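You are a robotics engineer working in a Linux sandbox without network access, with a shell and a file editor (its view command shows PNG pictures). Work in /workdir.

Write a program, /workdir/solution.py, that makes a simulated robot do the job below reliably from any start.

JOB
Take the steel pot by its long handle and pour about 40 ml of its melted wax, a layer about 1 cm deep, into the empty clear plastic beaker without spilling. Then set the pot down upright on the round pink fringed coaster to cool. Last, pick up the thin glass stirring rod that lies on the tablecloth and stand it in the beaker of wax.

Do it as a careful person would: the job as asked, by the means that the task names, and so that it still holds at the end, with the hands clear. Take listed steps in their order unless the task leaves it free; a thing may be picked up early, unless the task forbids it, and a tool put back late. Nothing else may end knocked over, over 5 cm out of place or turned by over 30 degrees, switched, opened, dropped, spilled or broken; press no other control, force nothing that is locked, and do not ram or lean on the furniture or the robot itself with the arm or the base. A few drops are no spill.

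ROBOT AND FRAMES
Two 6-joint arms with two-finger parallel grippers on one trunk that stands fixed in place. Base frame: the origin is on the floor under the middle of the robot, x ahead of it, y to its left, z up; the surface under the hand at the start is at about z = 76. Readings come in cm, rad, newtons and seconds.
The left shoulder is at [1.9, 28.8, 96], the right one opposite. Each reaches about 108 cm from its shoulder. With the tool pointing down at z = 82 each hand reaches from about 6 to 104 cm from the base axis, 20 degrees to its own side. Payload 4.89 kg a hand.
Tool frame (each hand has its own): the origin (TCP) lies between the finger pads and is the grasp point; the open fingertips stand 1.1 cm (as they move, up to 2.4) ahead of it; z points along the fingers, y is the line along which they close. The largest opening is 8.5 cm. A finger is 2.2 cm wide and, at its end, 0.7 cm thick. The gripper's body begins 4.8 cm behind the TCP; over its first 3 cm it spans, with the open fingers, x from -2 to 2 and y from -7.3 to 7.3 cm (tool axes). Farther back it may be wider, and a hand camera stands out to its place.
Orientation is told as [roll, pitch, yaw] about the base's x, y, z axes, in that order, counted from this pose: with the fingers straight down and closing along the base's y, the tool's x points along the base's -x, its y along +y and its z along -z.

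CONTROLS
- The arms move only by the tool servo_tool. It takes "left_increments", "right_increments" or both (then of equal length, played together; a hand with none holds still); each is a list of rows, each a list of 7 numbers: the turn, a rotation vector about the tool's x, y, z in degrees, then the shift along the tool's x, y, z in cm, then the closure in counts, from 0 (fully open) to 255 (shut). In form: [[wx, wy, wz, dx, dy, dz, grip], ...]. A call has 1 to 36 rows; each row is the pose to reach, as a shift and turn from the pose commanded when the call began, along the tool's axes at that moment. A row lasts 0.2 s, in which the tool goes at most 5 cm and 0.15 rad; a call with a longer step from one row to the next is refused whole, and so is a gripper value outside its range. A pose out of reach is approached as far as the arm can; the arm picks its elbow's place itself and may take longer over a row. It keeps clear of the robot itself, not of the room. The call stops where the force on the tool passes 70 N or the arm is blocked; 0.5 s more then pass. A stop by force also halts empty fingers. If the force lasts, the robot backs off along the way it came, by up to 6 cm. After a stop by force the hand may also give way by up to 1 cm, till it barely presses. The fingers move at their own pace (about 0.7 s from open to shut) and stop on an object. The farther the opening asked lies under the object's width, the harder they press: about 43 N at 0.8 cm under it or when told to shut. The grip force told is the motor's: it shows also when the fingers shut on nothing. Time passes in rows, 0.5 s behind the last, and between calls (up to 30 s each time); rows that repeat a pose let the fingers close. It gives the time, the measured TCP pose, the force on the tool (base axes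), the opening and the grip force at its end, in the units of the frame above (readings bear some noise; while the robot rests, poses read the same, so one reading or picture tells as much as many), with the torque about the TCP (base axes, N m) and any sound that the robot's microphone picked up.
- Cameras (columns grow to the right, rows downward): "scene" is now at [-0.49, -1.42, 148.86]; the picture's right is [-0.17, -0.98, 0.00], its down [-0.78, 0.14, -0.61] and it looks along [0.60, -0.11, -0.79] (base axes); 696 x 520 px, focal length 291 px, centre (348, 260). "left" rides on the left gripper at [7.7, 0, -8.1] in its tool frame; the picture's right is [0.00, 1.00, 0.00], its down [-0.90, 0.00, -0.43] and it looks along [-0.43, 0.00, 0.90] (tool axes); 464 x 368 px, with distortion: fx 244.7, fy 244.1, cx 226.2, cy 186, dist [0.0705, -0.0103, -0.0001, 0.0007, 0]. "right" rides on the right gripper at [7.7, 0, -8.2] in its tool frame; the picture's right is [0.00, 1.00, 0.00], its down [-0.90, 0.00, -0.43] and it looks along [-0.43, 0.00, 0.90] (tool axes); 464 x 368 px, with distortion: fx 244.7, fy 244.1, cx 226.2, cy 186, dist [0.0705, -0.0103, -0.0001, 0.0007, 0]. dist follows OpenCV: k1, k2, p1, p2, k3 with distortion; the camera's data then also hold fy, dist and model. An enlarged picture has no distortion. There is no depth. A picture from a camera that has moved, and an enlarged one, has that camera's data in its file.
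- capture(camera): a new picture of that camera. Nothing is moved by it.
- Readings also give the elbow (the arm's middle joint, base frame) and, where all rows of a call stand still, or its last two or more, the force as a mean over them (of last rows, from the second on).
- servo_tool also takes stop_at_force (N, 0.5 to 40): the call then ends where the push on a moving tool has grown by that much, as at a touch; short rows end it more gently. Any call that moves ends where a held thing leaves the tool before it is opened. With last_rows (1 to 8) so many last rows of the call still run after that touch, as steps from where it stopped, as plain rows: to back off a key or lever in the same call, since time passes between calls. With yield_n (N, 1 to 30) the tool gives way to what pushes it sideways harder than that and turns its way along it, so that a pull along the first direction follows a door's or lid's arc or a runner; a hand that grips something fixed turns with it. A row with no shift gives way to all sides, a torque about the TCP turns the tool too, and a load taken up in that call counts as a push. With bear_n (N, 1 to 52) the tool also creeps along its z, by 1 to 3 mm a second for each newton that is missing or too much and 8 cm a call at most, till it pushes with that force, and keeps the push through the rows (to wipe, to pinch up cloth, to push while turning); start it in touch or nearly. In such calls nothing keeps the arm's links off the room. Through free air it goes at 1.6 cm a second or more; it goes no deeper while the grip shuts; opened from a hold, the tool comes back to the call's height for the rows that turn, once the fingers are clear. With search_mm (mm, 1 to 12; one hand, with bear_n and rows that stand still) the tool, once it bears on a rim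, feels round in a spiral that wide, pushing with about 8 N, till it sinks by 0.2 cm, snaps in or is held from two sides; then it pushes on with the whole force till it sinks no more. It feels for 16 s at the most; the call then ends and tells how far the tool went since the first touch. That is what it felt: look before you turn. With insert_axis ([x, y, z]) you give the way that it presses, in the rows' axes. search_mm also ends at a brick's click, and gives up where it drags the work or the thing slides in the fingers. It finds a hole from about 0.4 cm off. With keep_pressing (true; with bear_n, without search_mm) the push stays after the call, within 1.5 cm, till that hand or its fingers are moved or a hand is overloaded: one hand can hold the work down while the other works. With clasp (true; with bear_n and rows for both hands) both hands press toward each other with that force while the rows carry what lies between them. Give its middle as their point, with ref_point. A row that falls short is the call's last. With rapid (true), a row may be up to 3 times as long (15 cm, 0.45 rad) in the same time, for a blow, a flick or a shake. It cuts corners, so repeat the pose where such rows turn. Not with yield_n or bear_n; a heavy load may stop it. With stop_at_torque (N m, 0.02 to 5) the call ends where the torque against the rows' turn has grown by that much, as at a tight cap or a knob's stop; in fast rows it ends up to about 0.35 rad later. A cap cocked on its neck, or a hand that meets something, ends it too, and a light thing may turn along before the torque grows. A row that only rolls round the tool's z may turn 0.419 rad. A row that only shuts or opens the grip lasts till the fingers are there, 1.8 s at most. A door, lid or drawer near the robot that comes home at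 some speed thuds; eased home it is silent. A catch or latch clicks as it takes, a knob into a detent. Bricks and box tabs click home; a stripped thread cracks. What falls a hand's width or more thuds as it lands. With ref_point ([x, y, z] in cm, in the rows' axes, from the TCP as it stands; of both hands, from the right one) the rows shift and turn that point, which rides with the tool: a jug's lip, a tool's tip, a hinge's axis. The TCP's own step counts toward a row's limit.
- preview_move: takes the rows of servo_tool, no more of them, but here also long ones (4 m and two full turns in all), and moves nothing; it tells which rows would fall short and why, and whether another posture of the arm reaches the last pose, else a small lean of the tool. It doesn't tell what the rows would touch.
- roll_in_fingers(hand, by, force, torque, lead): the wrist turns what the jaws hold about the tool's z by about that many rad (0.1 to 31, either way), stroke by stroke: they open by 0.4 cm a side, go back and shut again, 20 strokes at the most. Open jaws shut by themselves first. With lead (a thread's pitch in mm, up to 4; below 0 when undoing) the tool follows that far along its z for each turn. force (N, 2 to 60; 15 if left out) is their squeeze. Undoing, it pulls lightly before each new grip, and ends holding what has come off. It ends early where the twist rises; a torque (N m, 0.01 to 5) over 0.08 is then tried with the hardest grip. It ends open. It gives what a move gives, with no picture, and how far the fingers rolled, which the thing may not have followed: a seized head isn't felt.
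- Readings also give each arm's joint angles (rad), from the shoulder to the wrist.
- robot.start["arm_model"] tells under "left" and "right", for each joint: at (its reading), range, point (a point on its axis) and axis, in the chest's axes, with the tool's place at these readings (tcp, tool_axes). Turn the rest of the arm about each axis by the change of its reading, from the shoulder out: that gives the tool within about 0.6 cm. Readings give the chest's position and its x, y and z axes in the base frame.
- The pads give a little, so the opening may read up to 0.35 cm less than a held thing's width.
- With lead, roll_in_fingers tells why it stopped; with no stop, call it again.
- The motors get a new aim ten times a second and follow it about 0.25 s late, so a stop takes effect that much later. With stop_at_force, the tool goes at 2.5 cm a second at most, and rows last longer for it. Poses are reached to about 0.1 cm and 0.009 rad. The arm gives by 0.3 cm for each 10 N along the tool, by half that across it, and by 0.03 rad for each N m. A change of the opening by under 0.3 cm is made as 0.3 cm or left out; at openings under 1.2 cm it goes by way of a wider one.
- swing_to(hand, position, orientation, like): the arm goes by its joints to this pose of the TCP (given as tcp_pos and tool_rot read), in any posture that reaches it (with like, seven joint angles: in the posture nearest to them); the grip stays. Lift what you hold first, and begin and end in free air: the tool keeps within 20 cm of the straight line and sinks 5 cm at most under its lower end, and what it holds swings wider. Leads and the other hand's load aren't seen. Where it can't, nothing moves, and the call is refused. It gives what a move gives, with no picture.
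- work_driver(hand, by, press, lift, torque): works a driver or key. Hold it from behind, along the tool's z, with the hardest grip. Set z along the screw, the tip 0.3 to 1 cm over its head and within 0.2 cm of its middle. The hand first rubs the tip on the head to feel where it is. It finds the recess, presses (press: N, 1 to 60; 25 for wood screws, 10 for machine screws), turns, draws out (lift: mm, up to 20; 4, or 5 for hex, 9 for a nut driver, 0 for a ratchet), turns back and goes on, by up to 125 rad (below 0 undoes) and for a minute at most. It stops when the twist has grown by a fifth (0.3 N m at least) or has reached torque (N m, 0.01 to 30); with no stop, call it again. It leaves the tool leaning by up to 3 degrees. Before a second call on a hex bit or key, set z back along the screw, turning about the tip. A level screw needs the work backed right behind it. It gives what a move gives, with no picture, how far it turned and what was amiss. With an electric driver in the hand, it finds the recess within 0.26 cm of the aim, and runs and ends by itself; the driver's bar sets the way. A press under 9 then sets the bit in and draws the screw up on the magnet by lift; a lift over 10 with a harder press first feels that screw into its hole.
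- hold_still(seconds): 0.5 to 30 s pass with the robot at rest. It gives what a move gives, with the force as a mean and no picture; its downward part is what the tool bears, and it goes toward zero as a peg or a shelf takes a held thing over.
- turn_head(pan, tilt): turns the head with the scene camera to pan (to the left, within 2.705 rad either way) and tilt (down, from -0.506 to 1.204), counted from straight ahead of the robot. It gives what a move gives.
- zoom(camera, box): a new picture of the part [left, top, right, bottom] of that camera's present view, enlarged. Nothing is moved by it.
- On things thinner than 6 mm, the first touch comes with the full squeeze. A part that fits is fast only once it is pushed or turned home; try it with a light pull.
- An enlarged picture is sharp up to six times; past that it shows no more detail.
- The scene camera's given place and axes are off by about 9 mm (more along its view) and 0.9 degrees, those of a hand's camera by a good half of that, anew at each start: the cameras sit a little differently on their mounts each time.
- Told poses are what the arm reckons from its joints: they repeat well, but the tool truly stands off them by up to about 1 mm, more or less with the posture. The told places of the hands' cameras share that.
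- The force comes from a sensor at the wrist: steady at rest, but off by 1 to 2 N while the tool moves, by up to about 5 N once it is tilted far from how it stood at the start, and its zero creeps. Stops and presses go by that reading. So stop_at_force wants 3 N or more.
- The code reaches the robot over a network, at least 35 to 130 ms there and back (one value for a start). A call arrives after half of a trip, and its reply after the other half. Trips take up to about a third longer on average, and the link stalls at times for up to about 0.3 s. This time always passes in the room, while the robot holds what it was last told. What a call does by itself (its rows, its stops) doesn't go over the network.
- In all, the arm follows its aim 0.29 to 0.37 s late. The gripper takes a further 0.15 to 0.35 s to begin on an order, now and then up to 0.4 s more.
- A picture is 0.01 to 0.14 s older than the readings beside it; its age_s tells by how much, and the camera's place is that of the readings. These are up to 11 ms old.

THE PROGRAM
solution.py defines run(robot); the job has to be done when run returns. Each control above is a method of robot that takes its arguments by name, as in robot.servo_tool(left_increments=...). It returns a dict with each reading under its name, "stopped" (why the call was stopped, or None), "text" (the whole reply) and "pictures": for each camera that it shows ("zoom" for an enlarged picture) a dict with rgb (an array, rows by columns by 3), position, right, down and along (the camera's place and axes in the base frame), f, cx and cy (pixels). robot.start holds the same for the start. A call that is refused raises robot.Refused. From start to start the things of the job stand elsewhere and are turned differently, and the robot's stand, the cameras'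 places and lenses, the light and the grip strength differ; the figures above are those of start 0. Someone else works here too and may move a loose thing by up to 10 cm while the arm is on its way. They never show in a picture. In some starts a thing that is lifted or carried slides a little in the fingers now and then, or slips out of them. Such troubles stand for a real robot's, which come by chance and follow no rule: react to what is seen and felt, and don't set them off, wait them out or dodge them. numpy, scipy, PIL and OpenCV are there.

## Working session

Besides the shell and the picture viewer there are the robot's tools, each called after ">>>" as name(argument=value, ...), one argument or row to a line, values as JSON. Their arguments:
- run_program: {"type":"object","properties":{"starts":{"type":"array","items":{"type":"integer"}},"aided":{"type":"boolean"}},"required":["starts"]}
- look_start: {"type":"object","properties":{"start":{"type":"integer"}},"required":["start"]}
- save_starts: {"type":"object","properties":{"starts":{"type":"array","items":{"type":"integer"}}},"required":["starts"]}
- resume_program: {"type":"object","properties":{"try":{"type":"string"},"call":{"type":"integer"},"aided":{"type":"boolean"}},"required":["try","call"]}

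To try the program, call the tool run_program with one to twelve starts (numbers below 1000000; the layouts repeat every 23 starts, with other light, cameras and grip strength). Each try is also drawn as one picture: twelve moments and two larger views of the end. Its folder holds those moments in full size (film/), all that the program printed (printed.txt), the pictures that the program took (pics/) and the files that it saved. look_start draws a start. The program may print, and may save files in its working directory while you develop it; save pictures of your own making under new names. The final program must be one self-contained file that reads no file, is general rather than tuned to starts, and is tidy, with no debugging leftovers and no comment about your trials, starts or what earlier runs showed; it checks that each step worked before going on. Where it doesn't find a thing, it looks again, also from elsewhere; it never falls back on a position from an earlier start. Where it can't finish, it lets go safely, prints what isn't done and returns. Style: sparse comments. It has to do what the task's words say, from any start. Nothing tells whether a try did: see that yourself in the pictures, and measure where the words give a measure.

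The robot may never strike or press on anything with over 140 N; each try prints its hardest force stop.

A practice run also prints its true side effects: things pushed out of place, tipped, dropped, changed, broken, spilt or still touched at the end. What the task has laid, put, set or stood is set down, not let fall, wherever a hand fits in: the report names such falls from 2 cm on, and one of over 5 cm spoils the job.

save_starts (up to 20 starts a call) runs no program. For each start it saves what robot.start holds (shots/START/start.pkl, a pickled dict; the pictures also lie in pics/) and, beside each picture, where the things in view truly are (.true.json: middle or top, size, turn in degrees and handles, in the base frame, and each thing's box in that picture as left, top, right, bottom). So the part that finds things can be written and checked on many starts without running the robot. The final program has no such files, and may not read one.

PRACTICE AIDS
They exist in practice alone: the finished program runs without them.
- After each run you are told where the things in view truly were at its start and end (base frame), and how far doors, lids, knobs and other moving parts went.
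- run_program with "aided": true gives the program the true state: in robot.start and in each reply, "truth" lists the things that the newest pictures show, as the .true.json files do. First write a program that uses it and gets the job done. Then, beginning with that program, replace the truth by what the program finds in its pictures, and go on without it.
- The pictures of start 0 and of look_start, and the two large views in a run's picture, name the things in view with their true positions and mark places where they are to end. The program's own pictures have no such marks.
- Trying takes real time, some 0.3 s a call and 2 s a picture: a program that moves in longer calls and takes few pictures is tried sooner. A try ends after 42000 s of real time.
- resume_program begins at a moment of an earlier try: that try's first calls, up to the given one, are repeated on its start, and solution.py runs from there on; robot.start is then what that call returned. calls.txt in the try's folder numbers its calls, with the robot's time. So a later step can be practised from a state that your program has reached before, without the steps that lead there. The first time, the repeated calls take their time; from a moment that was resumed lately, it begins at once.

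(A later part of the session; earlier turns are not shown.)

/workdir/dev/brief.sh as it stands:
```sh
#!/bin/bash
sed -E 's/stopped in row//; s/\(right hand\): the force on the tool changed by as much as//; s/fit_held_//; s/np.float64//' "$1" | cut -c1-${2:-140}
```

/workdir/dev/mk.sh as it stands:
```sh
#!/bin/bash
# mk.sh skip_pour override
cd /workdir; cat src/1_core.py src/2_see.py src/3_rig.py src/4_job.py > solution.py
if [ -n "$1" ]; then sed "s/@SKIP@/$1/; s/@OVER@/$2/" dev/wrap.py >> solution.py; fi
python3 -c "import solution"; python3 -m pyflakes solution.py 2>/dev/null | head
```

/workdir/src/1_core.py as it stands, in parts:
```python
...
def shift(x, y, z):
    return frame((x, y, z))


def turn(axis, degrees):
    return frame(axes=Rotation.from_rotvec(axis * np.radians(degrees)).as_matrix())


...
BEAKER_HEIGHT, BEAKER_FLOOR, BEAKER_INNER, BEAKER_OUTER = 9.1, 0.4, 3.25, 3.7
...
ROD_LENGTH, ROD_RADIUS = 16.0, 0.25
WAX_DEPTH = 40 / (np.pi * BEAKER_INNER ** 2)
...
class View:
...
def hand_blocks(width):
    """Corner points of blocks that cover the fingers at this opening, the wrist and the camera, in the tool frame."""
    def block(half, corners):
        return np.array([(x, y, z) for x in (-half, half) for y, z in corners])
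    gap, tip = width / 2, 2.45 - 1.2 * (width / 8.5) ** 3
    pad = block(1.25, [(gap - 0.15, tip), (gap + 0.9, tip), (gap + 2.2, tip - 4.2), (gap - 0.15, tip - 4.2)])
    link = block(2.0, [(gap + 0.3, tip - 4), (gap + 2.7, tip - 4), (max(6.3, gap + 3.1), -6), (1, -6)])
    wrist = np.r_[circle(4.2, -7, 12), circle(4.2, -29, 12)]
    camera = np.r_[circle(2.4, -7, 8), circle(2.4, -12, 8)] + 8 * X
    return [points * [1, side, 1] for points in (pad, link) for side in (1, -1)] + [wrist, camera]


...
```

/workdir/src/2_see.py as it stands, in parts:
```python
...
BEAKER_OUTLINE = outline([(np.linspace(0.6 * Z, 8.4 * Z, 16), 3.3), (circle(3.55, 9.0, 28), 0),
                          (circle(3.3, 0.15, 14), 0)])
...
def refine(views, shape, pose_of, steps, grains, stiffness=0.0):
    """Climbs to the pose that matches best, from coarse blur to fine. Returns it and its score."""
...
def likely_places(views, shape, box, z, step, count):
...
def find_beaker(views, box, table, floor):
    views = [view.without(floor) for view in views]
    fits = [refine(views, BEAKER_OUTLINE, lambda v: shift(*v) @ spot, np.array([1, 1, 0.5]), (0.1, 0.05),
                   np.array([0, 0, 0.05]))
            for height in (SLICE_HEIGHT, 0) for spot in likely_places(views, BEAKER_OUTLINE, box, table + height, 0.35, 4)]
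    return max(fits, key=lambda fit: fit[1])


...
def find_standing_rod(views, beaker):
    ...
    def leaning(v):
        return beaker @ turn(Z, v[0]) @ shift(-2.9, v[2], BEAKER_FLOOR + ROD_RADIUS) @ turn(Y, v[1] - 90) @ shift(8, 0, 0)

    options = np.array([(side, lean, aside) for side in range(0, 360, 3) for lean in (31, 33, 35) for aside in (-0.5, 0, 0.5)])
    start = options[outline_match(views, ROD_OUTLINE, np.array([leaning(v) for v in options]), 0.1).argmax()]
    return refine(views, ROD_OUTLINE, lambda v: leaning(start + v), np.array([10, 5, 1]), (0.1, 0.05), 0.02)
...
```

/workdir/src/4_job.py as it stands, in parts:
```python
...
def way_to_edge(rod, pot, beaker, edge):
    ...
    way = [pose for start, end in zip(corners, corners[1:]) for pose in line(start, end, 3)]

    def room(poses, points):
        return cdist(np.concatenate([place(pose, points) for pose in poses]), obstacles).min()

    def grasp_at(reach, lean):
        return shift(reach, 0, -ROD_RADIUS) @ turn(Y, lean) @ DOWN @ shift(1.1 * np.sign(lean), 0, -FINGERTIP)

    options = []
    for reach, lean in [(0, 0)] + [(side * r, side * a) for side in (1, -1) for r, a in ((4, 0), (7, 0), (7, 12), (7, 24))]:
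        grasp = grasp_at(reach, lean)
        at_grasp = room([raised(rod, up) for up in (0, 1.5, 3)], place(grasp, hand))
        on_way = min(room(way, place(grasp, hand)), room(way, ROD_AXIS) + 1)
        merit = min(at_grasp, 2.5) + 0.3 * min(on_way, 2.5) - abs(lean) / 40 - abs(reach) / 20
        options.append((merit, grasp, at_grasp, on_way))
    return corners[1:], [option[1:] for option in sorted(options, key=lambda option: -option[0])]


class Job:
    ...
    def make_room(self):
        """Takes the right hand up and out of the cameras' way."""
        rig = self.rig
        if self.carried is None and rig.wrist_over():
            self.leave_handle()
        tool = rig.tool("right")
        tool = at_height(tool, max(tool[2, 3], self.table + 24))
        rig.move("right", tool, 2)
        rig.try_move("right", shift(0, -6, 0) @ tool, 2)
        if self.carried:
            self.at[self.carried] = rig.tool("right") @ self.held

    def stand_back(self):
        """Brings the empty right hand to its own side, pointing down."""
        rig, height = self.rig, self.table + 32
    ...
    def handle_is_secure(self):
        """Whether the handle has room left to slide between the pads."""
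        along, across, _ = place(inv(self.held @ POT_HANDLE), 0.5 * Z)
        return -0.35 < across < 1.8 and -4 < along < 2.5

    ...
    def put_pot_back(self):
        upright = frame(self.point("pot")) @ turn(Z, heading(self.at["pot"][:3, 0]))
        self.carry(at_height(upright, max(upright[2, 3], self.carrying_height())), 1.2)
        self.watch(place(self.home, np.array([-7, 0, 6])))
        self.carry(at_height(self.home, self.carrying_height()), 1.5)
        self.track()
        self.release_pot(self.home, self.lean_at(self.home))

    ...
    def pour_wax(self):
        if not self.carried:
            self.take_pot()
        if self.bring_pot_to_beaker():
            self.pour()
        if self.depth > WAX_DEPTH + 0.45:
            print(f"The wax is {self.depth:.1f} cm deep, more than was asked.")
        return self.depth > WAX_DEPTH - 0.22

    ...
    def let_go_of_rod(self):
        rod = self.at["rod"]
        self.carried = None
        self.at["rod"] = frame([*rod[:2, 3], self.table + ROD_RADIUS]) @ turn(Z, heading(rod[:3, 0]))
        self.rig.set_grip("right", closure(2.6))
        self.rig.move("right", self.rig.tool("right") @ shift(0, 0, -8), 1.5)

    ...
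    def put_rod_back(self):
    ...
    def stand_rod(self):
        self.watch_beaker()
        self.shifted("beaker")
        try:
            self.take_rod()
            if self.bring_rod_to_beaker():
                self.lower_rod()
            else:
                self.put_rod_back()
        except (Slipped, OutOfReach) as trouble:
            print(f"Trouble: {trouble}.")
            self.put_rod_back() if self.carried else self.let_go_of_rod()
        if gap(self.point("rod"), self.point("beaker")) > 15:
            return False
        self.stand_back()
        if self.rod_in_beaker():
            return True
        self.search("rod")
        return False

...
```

>>> run_program(
  starts=[34,42],
  aided=true,
)

```text
start 34: the program ran to its end; ended at 299 s after 247 calls; force stops 0; side effects: none; picture: runs/031_start34/film.png
truly, at the start (base frame, cm): melting pot middle [78.2, 17.4, 86.4], turned -109.0 degrees; plastic beaker middle [76.8, -0.5, 81.6], turned -132.0 degrees; fringed coaster middle [37.7, 1.8, 76.2], turned -6.0 degrees; glass stirring rod middle [43.0, -18.0, 76.2], turned -90.0 degrees; wax beaker top [76.8, -0.5, 77.5], turned -132.0 degrees; power strip switch middle [61.9, 31.2, 79.0], turned to 12.0 degrees (shut -12.0, open 12.0); paper tissue middle [68.1, -16.4, 76.7], its own corners [[68.5, -11.4, 76.6], [68.1, -11.4, 76.6], [68.1, -11.4, 76.7], [68.5, -11.5, 76.7]], 29% lying open; paper tissue middle [67.4, -15.2, 76.5], its own corners [[68.8, -10.4, 76.2], [68.4, -10.4, 76.2], [68.4, -10.4, 76.3], [68.8, -10.5, 76.4]], 28% lying open; paper tissue middle [67.3, -13.7, 76.2], its own corners [[69.5, -9.2, 76.0], [69.1, -9.1, 76.1], [69.0, -9.1, 76.1], [69.4, -9.3, 76.2]], 29% lying open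; empty tealight tin middle [77.5, 35.6, 86.8], turned -93.0 degrees; empty tealight tin middle [74.9, 42.8, 87.0], turned -107.0 degrees
truly, at the end (base frame, cm): melting pot middle [33.1, 2.7, 79.6], turned -107.0 degrees; plastic beaker middle [76.8, -0.5, 81.6], turned -132.0 degrees; fringed coaster middle [37.7, 1.8, 76.2], turned -6.0 degrees; glass stirring rod middle [78.1, 0.6, 84.2], turned -171.0 degrees; wax beaker top [76.8, -0.5, 77.5], turned -132.0 degrees; empty tealight tin middle [74.9, 42.8, 87.0], turned -107.0 degrees; power strip switch middle [61.9, 31.2, 79.0], turned to 12.0 degrees (shut -12.0, open 12.0); empty tealight tin middle [75.0, 39.6, 85.5], turned -90.0 degrees; empty tealight tin middle [77.5, 35.6, 86.8], turned -93.0 degrees; empty tealight tin middle [78.6, 40.2, 86.0], turned 172.0 degrees; hot plate plug middle [70.0, 31.3, 79.0], turned -90.0 degrees; empty tealight tin middle [80.1, 34.5, 87.2], turned -80.0 degrees; power strip middle [66.3, 31.3, 77.4], turned -90.0 degrees; empty tealight tin middle [82.1, 41.7, 87.3], turned -89.0 degrees; empty tealight tin middle [80.9, 43.1, 85.9], turned -103.0 degrees; empty tealight tin middle [82.9, 36.5, 87.8], turned -76.0 degrees
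truly, parts that move: power strip switch turns from -12 (shut) to 12 (open) degrees: 12 at the start, 12 to 12 on the way, 12 at the end; heat dial turns from 0 (shut) to 180 (open) degrees: 0 at the start, 0 to 0 on the way, 0 at the end
[206]   MOVED glass stirring rod [43.0, -18.0, 76.2] -> [48.1, -25.6, 76.2] -90.0 -91.0 90 at take_rod tcp [ 49. -18.  96.]
depth 1.2 tilt 0

start 42: the program ran to its end; ended at 307 s after 224 calls; force stops 0; side effects: none; picture: runs/031_start42/film.png
truly, at the start (base frame, cm): melting pot middle [83.2, 12.4, 86.4], turned -109.0 degrees; plastic beaker middle [81.8, -5.5, 81.6], turned -132.0 degrees; fringed coaster middle [48.0, -11.3, 76.2], turned -75.0 degrees; glass stirring rod middle [48.0, -23.0, 76.2], turned -90.0 degrees; wax beaker top [81.8, -5.5, 77.5], turned -132.0 degrees; power strip switch middle [66.9, 26.2, 79.0], turned to 12.0 degrees (shut -12.0, open 12.0); paper tissue middle [73.1, -21.4, 76.7], its own corners [[73.5, -16.4, 76.6], [73.1, -16.4, 76.6], [73.1, -16.4, 76.7], [73.5, -16.5, 76.7]], 29% lying open; hot plate plug middle [75.0, 26.3, 79.0], turned -90.0 degrees; power strip middle [71.3, 26.3, 77.4], turned -90.0 degrees; hot plate cord middle [68.8, 20.7, 74.9]; paper tissue middle [72.4, -20.2, 76.5], its own corners [[73.8, -15.4, 76.2], [73.4, -15.4, 76.2], [73.4, -15.4, 76.3], [73.8, -15.5, 76.4]], 28% lying open; wicked tealight tin middle [81.7, -28.1, 77.0], turned 4.0 degrees; glass votive candle middle [88.9, -43.0, 78.6], turned -84.0 degrees; glass votive candle middle [88.1, -48.2, 78.6], turned -48.0 degrees; paper tissue middle [72.3, -18.7, 76.2], its own corners [[74.5, -14.2, 76.0], [74.1, -14.1, 76.1], [74.0, -14.1, 76.1], [74.4, -14.3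, 76.2]], 29% lying open; empty tealight tin middle [82.5, 30.6, 86.8], turned -93.0 degrees
truly, at the end (base frame, cm): melting pot middle [43.9, -8.8, 79.6], turned -112.0 degrees; plastic beaker middle [81.8, -5.5, 81.6], turned -132.0 degrees; fringed coaster middle [48.0, -11.3, 76.2], turned -75.0 degrees; glass stirring rod middle [83.2, -4.5, 84.2], turned 107.0 degrees; wax beaker top [81.8, -5.5, 77.5], turned -132.0 degrees; empty tealight tin middle [79.9, 37.8, 87.0], turned -107.0 degrees; power strip switch middle [66.9, 26.2, 79.0], turned to 12.0 degrees (shut -12.0, open 12.0); empty tealight tin middle [80.0, 34.6, 85.5], turned -90.0 degrees
truly, parts that move: power strip switch turns from -12 (shut) to 12 (open) degrees: 12 at the start, 12 to 12 on the way, 12 at the end; heat dial turns from 0 (shut) to 180 (open) degrees: 0 at the start, 0 to 0 on the way, 0 at the end
Trouble: the rod slipped out of the fingers.
[217]   MOVED glass stirring rod [48.0, -22.8, 76.2] -> [47.1, -30.2, 76.2] -91.0 -87.0 90 at take_rod tcp [ 54. -23.  96.]
depth 1.2 tilt 0
```

```bash
cd /workdir && for s in 34 42; do dev/brief.sh runs/031_start$s/dev.txt 150 | awk '/standing_place/{f=1} f{print} /bring_rod_to/{exit}' | grep -v "fit rod\|find \|^\[[0-9]*\]   pot"; echo; done; grep -h "standing_place ->" runs/026_*/dev.txt | tr '\n' ' '
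```

```text
[132] standing_place
[132] standing_place -> (10, 16)
[144] set_pot_on_coaster -> False
[144] set_pot_on_coaster
[147] standing_place
[147] standing_place -> (-10, 22)
[154] release_pot
[162] make_room
[168] stand_back
[178] pot_on_coaster
[178] pot_on_coaster -> True
[178] set_pot_on_coaster -> True
[183] take_rod
[187] draw_rod_to_edge
[198]   ! right  10  miss [0.01, -0.05, 0.81] 0.3 at [43.1, -17.99, 78.4] F [0.7, 0.4, 0.5]
[199]   grip 255 w 0.0 gf 21.2 tcp [43.1, -17.99, 78.39] F [0.2, 0.0, 0.2]
[199] let_go_of_rod
[201]   grip 177 w 2.6 gf 0.1 tcp [43.1, -17.99, 78.39] F [0.2, 0.0, 0.0]
[206]   MOVED glass stirring rod [43.0, -18.0, 76.2] -> [48.1, -25.6, 76.2] -90.0 -91.0 90 at take_rod tcp [ 49. -18.  96.]
[208] draw_rod_to_edge
[218]   ! right  9   miss [0.03, 0.01, 0.78] 0.1 at [48.17, -25.55, 78.37] F [0.6, 0.3, 0.3]
[220]   grip 255 w 0.43 gf 24.7 tcp [48.16, -25.55, 78.39] F [0.4, 0.2, 0.8]
[229]   ! right  8   miss [-0.04, 0.04, -0.02] 0.5 at [34.93, -25.46, 78.42] F [0.6, 0.1, -0.1]
[229] let_go_of_rod
[230]   grip 177 w 2.6 gf 0.0 tcp [34.92, -25.46, 78.41] F [0.3, 0.2, -0.1]
[236] grip_rod_end
[247]   grip 255 w 0.4 gf 24.1 tcp [29.96, -25.39, 75.94] F [0.3, 0.1, 0.5]
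[250] bring_rod_to_beaker

[133] standing_place
[133] standing_place -> (-20, 10)
[143] release_pot
[150] make_room
[158] stand_back
[168] pot_on_coaster
[168] pot_on_coaster -> True
[168] set_pot_on_coaster -> True
[173] take_rod
[177] draw_rod_to_edge
[187]   ! right  12  miss [-0.01, 0.02, 0.77] 0.1 at [41.13, -22.71, 78.65] F [-0.5, -0.8, 0.6]
[188]   grip 255 w 0.49 gf 24.6 tcp [41.12, -22.7, 78.67] F [-1.3, -0.1, 1.5]
[190] let_go_of_rod
[191]   grip 177 w 2.61 gf 0.1 tcp [41.1, -22.69, 80.19] F [0.2, -0.6, -0.5]
[193] take_rod
[198] draw_rod_to_edge
[208]   ! right  10  miss [-0.02, -0.01, 0.77] 0.2 at [41.11, -22.63, 78.65] F [0.0, -0.3, 0.2]
[210]   grip 255 w 0.0 gf 22.5 tcp [41.11, -22.63, 78.65] F [-0.6, 0.0, 0.1]
[210] let_go_of_rod
[211]   grip 177 w 2.61 gf 0.1 tcp [41.11, -22.63, 78.65] F [-0.3, -0.3, 0.3]
[217]   MOVED glass stirring rod [48.0, -22.8, 76.2] -> [47.1, -30.2, 76.2] -91.0 -87.0 90 at take_rod tcp [ 54. -23.  96.]
[219] draw_rod_to_edge
[230]   ! right  10  miss [-0.0, 0.02, 0.79] 0.4 at [47.22, -30.17, 78.43] F [-0.6, -0.3, 0.7]
[231]   grip 255 w 0.49 gf 24.8 tcp [47.22, -30.17, 78.44] F [-0.3, -0.2, 0.5]
[239]   ! right  8   miss [-0.05, 0.03, -0.05] 0.2 at [39.85, -30.12, 78.44] F [-0.7, -0.6, -0.2]
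[239] let_go_of_rod
[240]   grip 177 w 2.61 gf 0.0 tcp [39.84, -30.12, 78.43] F [-0.7, -0.5, -0.5]
[246] grip_rod_end
[256]   grip 255 w 0.41 gf 24.6 tcp [34.94, -30.1, 76.03] F [-1.3, -0.4, 0.0]
[260] bring_rod_to_beaker

[173] standing_place -> (-10, 10) [165] standing_place -> (-10, 10) [180] standing_place -> (-10, 10) [176] standing_place -> (-10, 10) [172] standing_place -> (-10, 10) [210] standing_place -> (-10, 10) [171] standing_place -> (-10, 10) [171] standing_place -> (-10, 10) 
```

View /workdir/runs/031_start34/film.png

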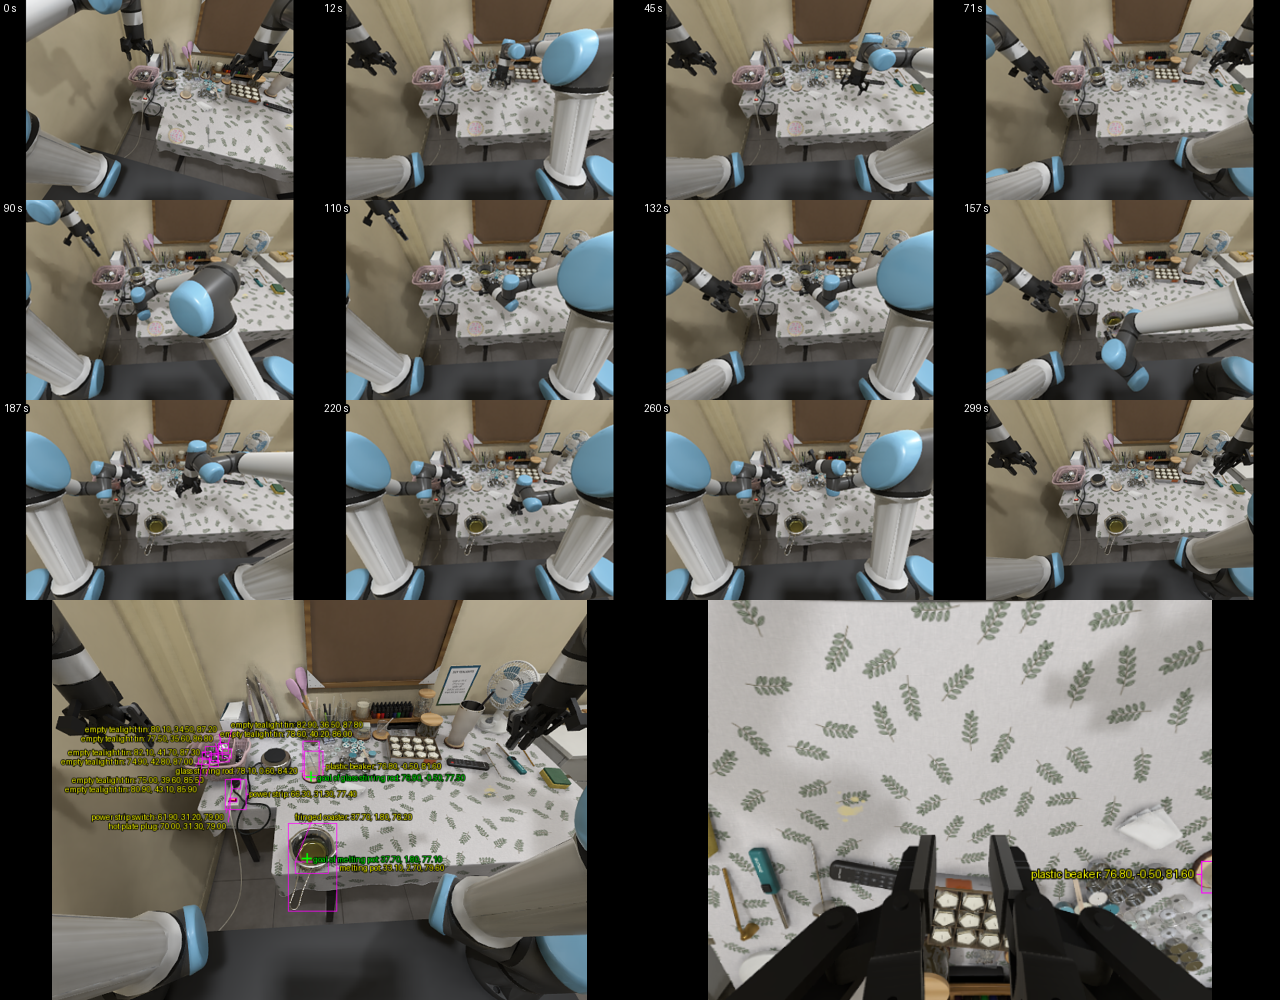

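```bash
cd /workdir && grep -H MOVED runs/*/dev.txt runs/*/printed.txt 2>/dev/null | sed -E 's/runs\///; s/\/(dev|printed).txt//' | sort -u | grep -v "glass stirring" | cut -c1-150 | head -20; echo; grep -l "MOVED glass" runs/*/dev.txt | wc -l; ls runs/*/dev.txt | wc -l; for d in runs/026_*; do echo $d $(grep -c "put_pot_back" $d/dev.txt) $(grep -c "take_pot" $d/dev.txt) $(grep -c "\] pour$" $d/dev.txt) $(grep -m1 -o "gf [0-9.]*" $d/dev.txt) $(grep "  depth" $d/dev.txt | grep -v "depth 0.00" | awk '{print $3}' | tr '\n' ' '); done
```

```text
012_start0:[115]   MOVED melting pot [47.7, -0.9, 84.8] -> [46.8, -1.4, 79.6] -99.0 -101.0 0 at pot_on_coaster tcp [ 36.  -4. 100.]
012_start2:[117]   MOVED melting pot [52.5, -1.8, 84.9] -> [51.5, -2.0, 79.6] -100.0 -101.0 0 at pot_on_coaster tcp [ 41.  -5. 100.]
017_start7:[80]   MOVED plastic beaker [81.8, -0.5, 81.6] -> [80.4, -2.7, 81.6] -132.0 -127.0 0 at bring_pot_to_beaker tcp [70. -5. 95.]

16
40
runs/026_start23 0 1 1 gf 30.4 0.36 0.74 1.10 1.12
runs/026_start24 0 1 1 gf 33.1 0.10 0.44 0.96 1.10 1.18
runs/026_start25 0 1 1 gf 22.1 0.04 0.28 0.70 1.02 1.24 1.24
runs/026_start26 0 1 1 gf 29.1 0.38 0.74 1.04 1.20 1.22
runs/026_start34 0 1 1 gf 25.3 0.42 0.96 1.06 1.18 1.26
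runs/026_start36 0 1 2 gf 23.4 0.42 0.84 1.14 1.14
runs/026_start41 0 1 1 gf 30.7 0.22 0.62 0.96 1.14 1.12
runs/026_start42 0 1 1 gf 24.7 0.32 0.70 0.92 1.14 1.18
```

```bash
cd /workdir && dev/brief.sh runs/026_start36/dev.txt 135 | awk '/grip 255/{f=1} f{print} /pour_wax -> True/{exit}' | grep -v 'depth 0.00' | cut -c1-120 | awk 'NR<4 || !/tilt (2[68]|3[026])/'; for d in runs/026_*; do python3 - $d <<'EOF'
import sys,re
d=sys.argv[1]; t=open(d+'/dev.txt').read()
m=re.findall(r'fit_held_pot ([\d.]+) err (\[.*?\]) tilt ([\d.]+)/(\d+) slide \[([-\d.]+), ([-\d.]+), ([-\d.]+)\] \[([-\d.]+), ([-\d.]+)',t)
print(d[5:],'min score',min(float(x[0]) for x in m),'max err',max(max(abs(v) for v in eval(x[1])) for x in m),' '.join(f"{x[3]}:{float(x[6]):.0f}/{float(x[8]):.1f}" for x in m[:20:3]))
EOF
done
```

```text
[99]   grip 255 w 0.44 gf 23.4 tcp [71.18, 20.51, 89.21] F [-3.1, 1.7, -1.0]
[100]   pot 0.81 err [0.1, 0.0, 0.2] tilt 2.5/2 slide [2.4, -0.7, -1.4] [0.0, 0.07, 0.07] w 0.44
[103] bring_pot_to_beaker
[112]   pot 0.81 err [0.1, -0.1, 0.1] tilt 0.8/0 slide [2.8, 0.2, -0.2] [0.06, -0.21, 0.14] w 0.44
[112]  find beaker 0.642 err [0.1, 0.0, 0.2] 0.0 
[118]  find beaker 0.546 err [0.1, -0.3, 0.1] 0.0 
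[118] bring_pot_to_beaker -> True
[118] pour
[123]   pot 0.80 err [-0.0, -0.0, 0.2] tilt 25.0/25 slide [1.9, -0.2, -0.9] [-0.01, -0.18, 0.16] w 0.44
[126]   pot 0.78 err [0.0, -0.2, 0.3] tilt 27.1/27 slide [1.6, -0.2, 0.7] [0.0, -0.54, 0.18] w 0.44
[128]   pot 0.75 err [-0.1, -0.3, 0.4] tilt 29.1/29 slide [1.7, 0.1, 2.1] [-0.06, -0.79, 0.2] w 0.44
[140] pour_wax -> False
[140] pour_wax
[140] bring_pot_to_beaker
[147]   pot 0.83 err [0.1, -0.1, 0.1] tilt 0.1/1 slide [2.0, 0.1, -1.6] [0.07, -0.05, 0.09] w 0.44
[147]  find beaker 0.614 err [0.1, -0.0, 0.2] 0.0 
[153]  find beaker 0.559 err [0.1, -0.3, 0.1] 0.0 
[153] bring_pot_to_beaker -> True
[153] pour
[158]   pot 0.81 err [0.1, 0.0, 0.3] tilt 24.0/24 slide [2.1, -0.1, -0.5] [-0.01, -0.19, 0.16] w 0.44
[168]   pot 0.80 err [0.0, -0.0, 0.2] tilt 34.4/34 slide [1.6, -0.2, -0.7] [0.01, -0.14, 0.18] w 0.44
[171]   pot 0.76 err [0.0, -0.1, 0.3] tilt 34.2/33 slide [3.4, 0.1, 1.5] [0.08, -0.3, 0.14] w 0.44
[174]   pot 0.76 err [0.0, -0.0, 0.2] tilt 35.9/35 slide [3.7, -0.0, 1.7] [0.03, -0.22, 0.14] w 0.44
[176]   pot 0.72 err [0.0, 0.0, 0.2] tilt 37.6/37 slide [4.2, 0.1, 1.3] [0.03, -0.19, 0.14] w 0.44
[178]   pot 0.71 err [0.0, -0.0, 0.2] tilt 39.6/39 slide [4.2, 0.1, 2.2] [-0.02, -0.33, 0.12] w 0.44
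[181]   pot 0.74 err [-0.0, -0.0, 0.3] tilt 42.2/41 slide [3.5, 0.1, 2.0] [-0.03, -0.31, 0.13] w 0.44
[184]   pot 0.75 err [-0.1, 0.0, 0.2] tilt 43.7/43 slide [3.9, -0.4, 1.9] [-0.05, -0.24, 0.08] w 0.44
[186]   pot 0.69 err [-0.0, -0.1, 0.3] tilt 46.8/45 slide [2.9, -0.2, 2.4] [0.06, -0.37, 0.04] w 0.44
[186]   depth 0.42 at 46.3 match 0.47 
[188]   pot 0.72 err [-0.1, 0.2, 0.0] tilt 47.4/47 slide [3.9, -0.2, -0.8] [-0.16, 0.39, 0.15] w 0.44
[191]   depth 0.84 at 47.7 match 0.51 
[193]   pot 0.67 err [0.0, -0.1, 0.2] tilt 50.1/48 slide [2.3, 0.1, 1.8] [0.1, -0.25, -0.02] w 0.44
[196]   depth 1.14 at 49.0 match 0.47 
[200]   depth 1.14 at 37.1 match 0.49 
[205] pour_wax -> True
026_start23 min score 0.73 max err 0.2 1:-0/0.0 26:-0/-0.0 32:-0/0.0 38:0/-0.0 41:2/-0.0 47:2/-0.1 9:2/-0.0
026_start24 min score 0.7 max err 0.2 1:-1/0.2 26:-2/0.3 32:-2/0.3 38:-1/0.3 44:-1/0.4 48:-2/0.4
026_start25 min score 0.66 max err 0.2 1:0/-0.1 26:0/0.0 32:0/-0.0 38:0/0.1 42:3/0.1 47:1/0.3 10:4/-0.2
026_start26 min score 0.62 max err 0.3 1:-2/0.3 27:-2/0.4 33:-2/0.4 39:-1/0.3 45:3/0.6 49:2/1.0 10:5/0.3
026_start34 min score 0.67 max err 0.3 2:-0/0.0 27:-0/-0.0 33:-0/0.0 37:3/-0.1 42:2/0.0 48:2/0.0 8:3/-0.0
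026_start36 min score 0.67 max err 0.5 2:-1/0.1 27:1/-0.5 1:-2/-0.1 30:-0/-0.2 33:2/-0.3 39:2/-0.3 45:2/-0.4
026_start41 min score 0.71 max err 0.3 1:-0/0.1 27:-1/0.1 33:-1/0.1 39:-0/-0.0 45:-1/0.2 10:4/0.1
026_start42 min score 0.74 max err 0.2 1:-0/0.1 26:-0/0.2 33:0/0.1 39:-1/0.3 44:6/0.1 49:5/0.2 9:7/0.5
```

```bash
cd /workdir && python3 - <<'EOF'
def sub(path, old, new):
    s=open(path).read(); assert s.count(old)==1,(path,old,s.count(old)); open(path,'w').write(s.replace(old,new))
core='src/1_core.py'; see='src/2_see.py'; rig='src/3_rig.py'; job='src/4_job.py'
sub(job,'return -0.35 < across < 1.8 and','return -0.35 < across < 2.1 and')
sub(job,'''        if self.depth > WAX_DEPTH + 0.45:
            print(f"The wax is {self.depth:.1f} cm deep, more than was asked.")
''','''            print(f"The beaker holds about {self.depth / WAX_DEPTH * 40:.0f} ml of wax, {self.depth:.1f} cm deep.")
''')
sub(job,'''            self.put_rod_back() if self.carried else self.let_go_of_rod()
''','''            if self.carried:
                self.put_rod_back()
            else:
                self.let_go_of_rod()
''')
sub(job,'''        if self.carried:
            self.put_pot_back() if self.carried == "pot" else self.put_rod_back()
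''','''        if self.carried == "pot":
            self.put_pot_back()
        elif self.carried == "rod":
            self.put_rod_back()
''')
sub(core,'''    gap, tip = width / 2, 2.45 - 1.2 * (width / 8.5) ** 3
    pad = block(1.25, [(gap - 0.15, tip), (gap + 0.9, tip), (gap + 2.2, tip - 4.2), (gap - 0.15, tip - 4.2)])
    link = block(2.0, [(gap + 0.3, tip - 4), (gap + 2.7, tip - 4), (max(6.3, gap + 3.1), -6), (1, -6)])
''','''
    face, tip = width / 2, 2.45 - 1.2 * (width / 8.5) ** 3
    pad = block(1.25, [(face - 0.15, tip), (face + 0.9, tip), (face + 2.2, tip - 4.2), (face - 0.15, tip - 4.2)])
    link = block(2.0, [(face + 0.3, tip - 4), (face + 2.7, tip - 4), (max(6.3, face + 3.1), -6), (1, -6)])
''')
sub(see,'''    fits = [refine(views, BEAKER_OUTLINE, lambda v: shift(*v) @ spot, np.array([1, 1, 0.5]), (0.1, 0.05),
                   np.array([0, 0, 0.05]))
            for height in (SLICE_HEIGHT, 0) for spot in likely_places(views, BEAKER_OUTLINE, box, table + height, 0.35, 4)]
''','''    fits = [refine(views, BEAKER_OUTLINE, lambda v: shift(*v) @ spot, np.array([1, 1, 0.5]), (0.1, 0.05),
                   np.array([0, 0, 0.05]))
            for height in (SLICE_HEIGHT, 0)
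            for spot in likely_places(views, BEAKER_OUTLINE, box, table + height, 0.35, 4)]
''')
sub(see,'''        return beaker @ turn(Z, v[0]) @ shift(-2.9, v[2], BEAKER_FLOOR + ROD_RADIUS) @ turn(Y, v[1] - 90) @ shift(8, 0, 0)

    options = np.array([(side, lean, aside) for side in range(0, 360, 3) for lean in (31, 33, 35) for aside in (-0.5, 0, 0.5)])
''','''        tip = beaker @ turn(Z, v[0]) @ shift(-2.9, v[2], BEAKER_FLOOR + ROD_RADIUS)
        return tip @ turn(Y, v[1] - 90) @ shift(ROD_LENGTH / 2, 0, 0)

    options = np.array([(side, lean, aside) for side in range(0, 360, 3) for lean in (31, 33, 35)
                        for aside in (-0.5, 0, 0.5)])
''')
sub(job,'''    options = []
    for reach, lean in [(0, 0)] + [(side * r, side * a) for side in (1, -1) for r, a in ((4, 0), (7, 0), (7, 12), (7, 24))]:
''','''    options = []
    for reach, lean in ((0, 0), (4, 0), (7, 0), (7, 12), (7, 24), (-4, 0), (-7, 0), (-7, -12), (-7, -24)):
''')
EOF
dev/mk.sh; awk 'length>120{print FILENAME": "FNR": "length}' solution.py; python3 -m pycodestyle --max-line-length=120 solution.py 2>/dev/null | head; grep -n -B3 -A1 "^# -----" solution.py | head -40; grep -n "#" solution.py | grep -v "# ----"; wc -l solution.py
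```

```text
127-    return int(255 * (1 - width / 8.5))
128-
129-
130:# ---------------------------------------------------------------- cameras
131-
--
281-    return (fixes(x), x[-1]) if error < 0.5 else None
282-
283-
284:# ---------------------------------------------------------------- finding things
285-
--
578-        return 0.0
579-    return max(wax_edge(far[:, ::-1], heights[::-1]) - wax_edge(near[:, heights < 1.2], heights) - meniscus, 0.0)
580-
581:# ---------------------------------------------------------------- the robot
582-
--
720-                                             like=like.tolist())
721-
722-
723:# ---------------------------------------------------------------- the job
724-
115:# The pot's frame: origin under the bowl's middle, x from the handle to the bowl.
318:# The rod's frame: origin at its middle, x towards the end that is gripped.
731:# One finger above the flat handle and one below. Its tail lies by the palm, which backs it when the pot is tilted.
1361 solution.py
```

```bash
cd /workdir && cat dev/mk.sh && tail -5 src/2_see.py | cat -A | tail -5 && head -5 src/3_rig.py && wc -l src/*.py solution.py
```

```text
#!/bin/bash
# mk.sh skip_pour override
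cd /workdir; cat src/1_core.py src/2_see.py src/3_rig.py src/4_job.py > solution.py
if [ -n "$1" ]; then sed "s/@SKIP@/$1/; s/@OVER@/$2/" dev/wrap.py >> solution.py; fi
python3 -c "import solution"; python3 -m pyflakes solution.py 2>/dev/null | head
    near, far = np.split(gain - np.median(gain[15:, heights > 3.5]), [15])$
    if np.median(far[:, (heights > -0.8) & (heights < -0.2)]) < 0.04:$
        return 0.0$
    return max(wax_edge(far[:, ::-1], heights[::-1]) - wax_edge(near[:, heights < 1.2], heights) - meniscus, 0.0)$
$
# ---------------------------------------------------------------- the robot

class Rig:
    """The robot's controls, in poses and views."""

   283 src/1_core.py
   297 src/2_see.py
   142 src/3_rig.py
   639 src/4_job.py
  1361 solution.py
  2722 total
```

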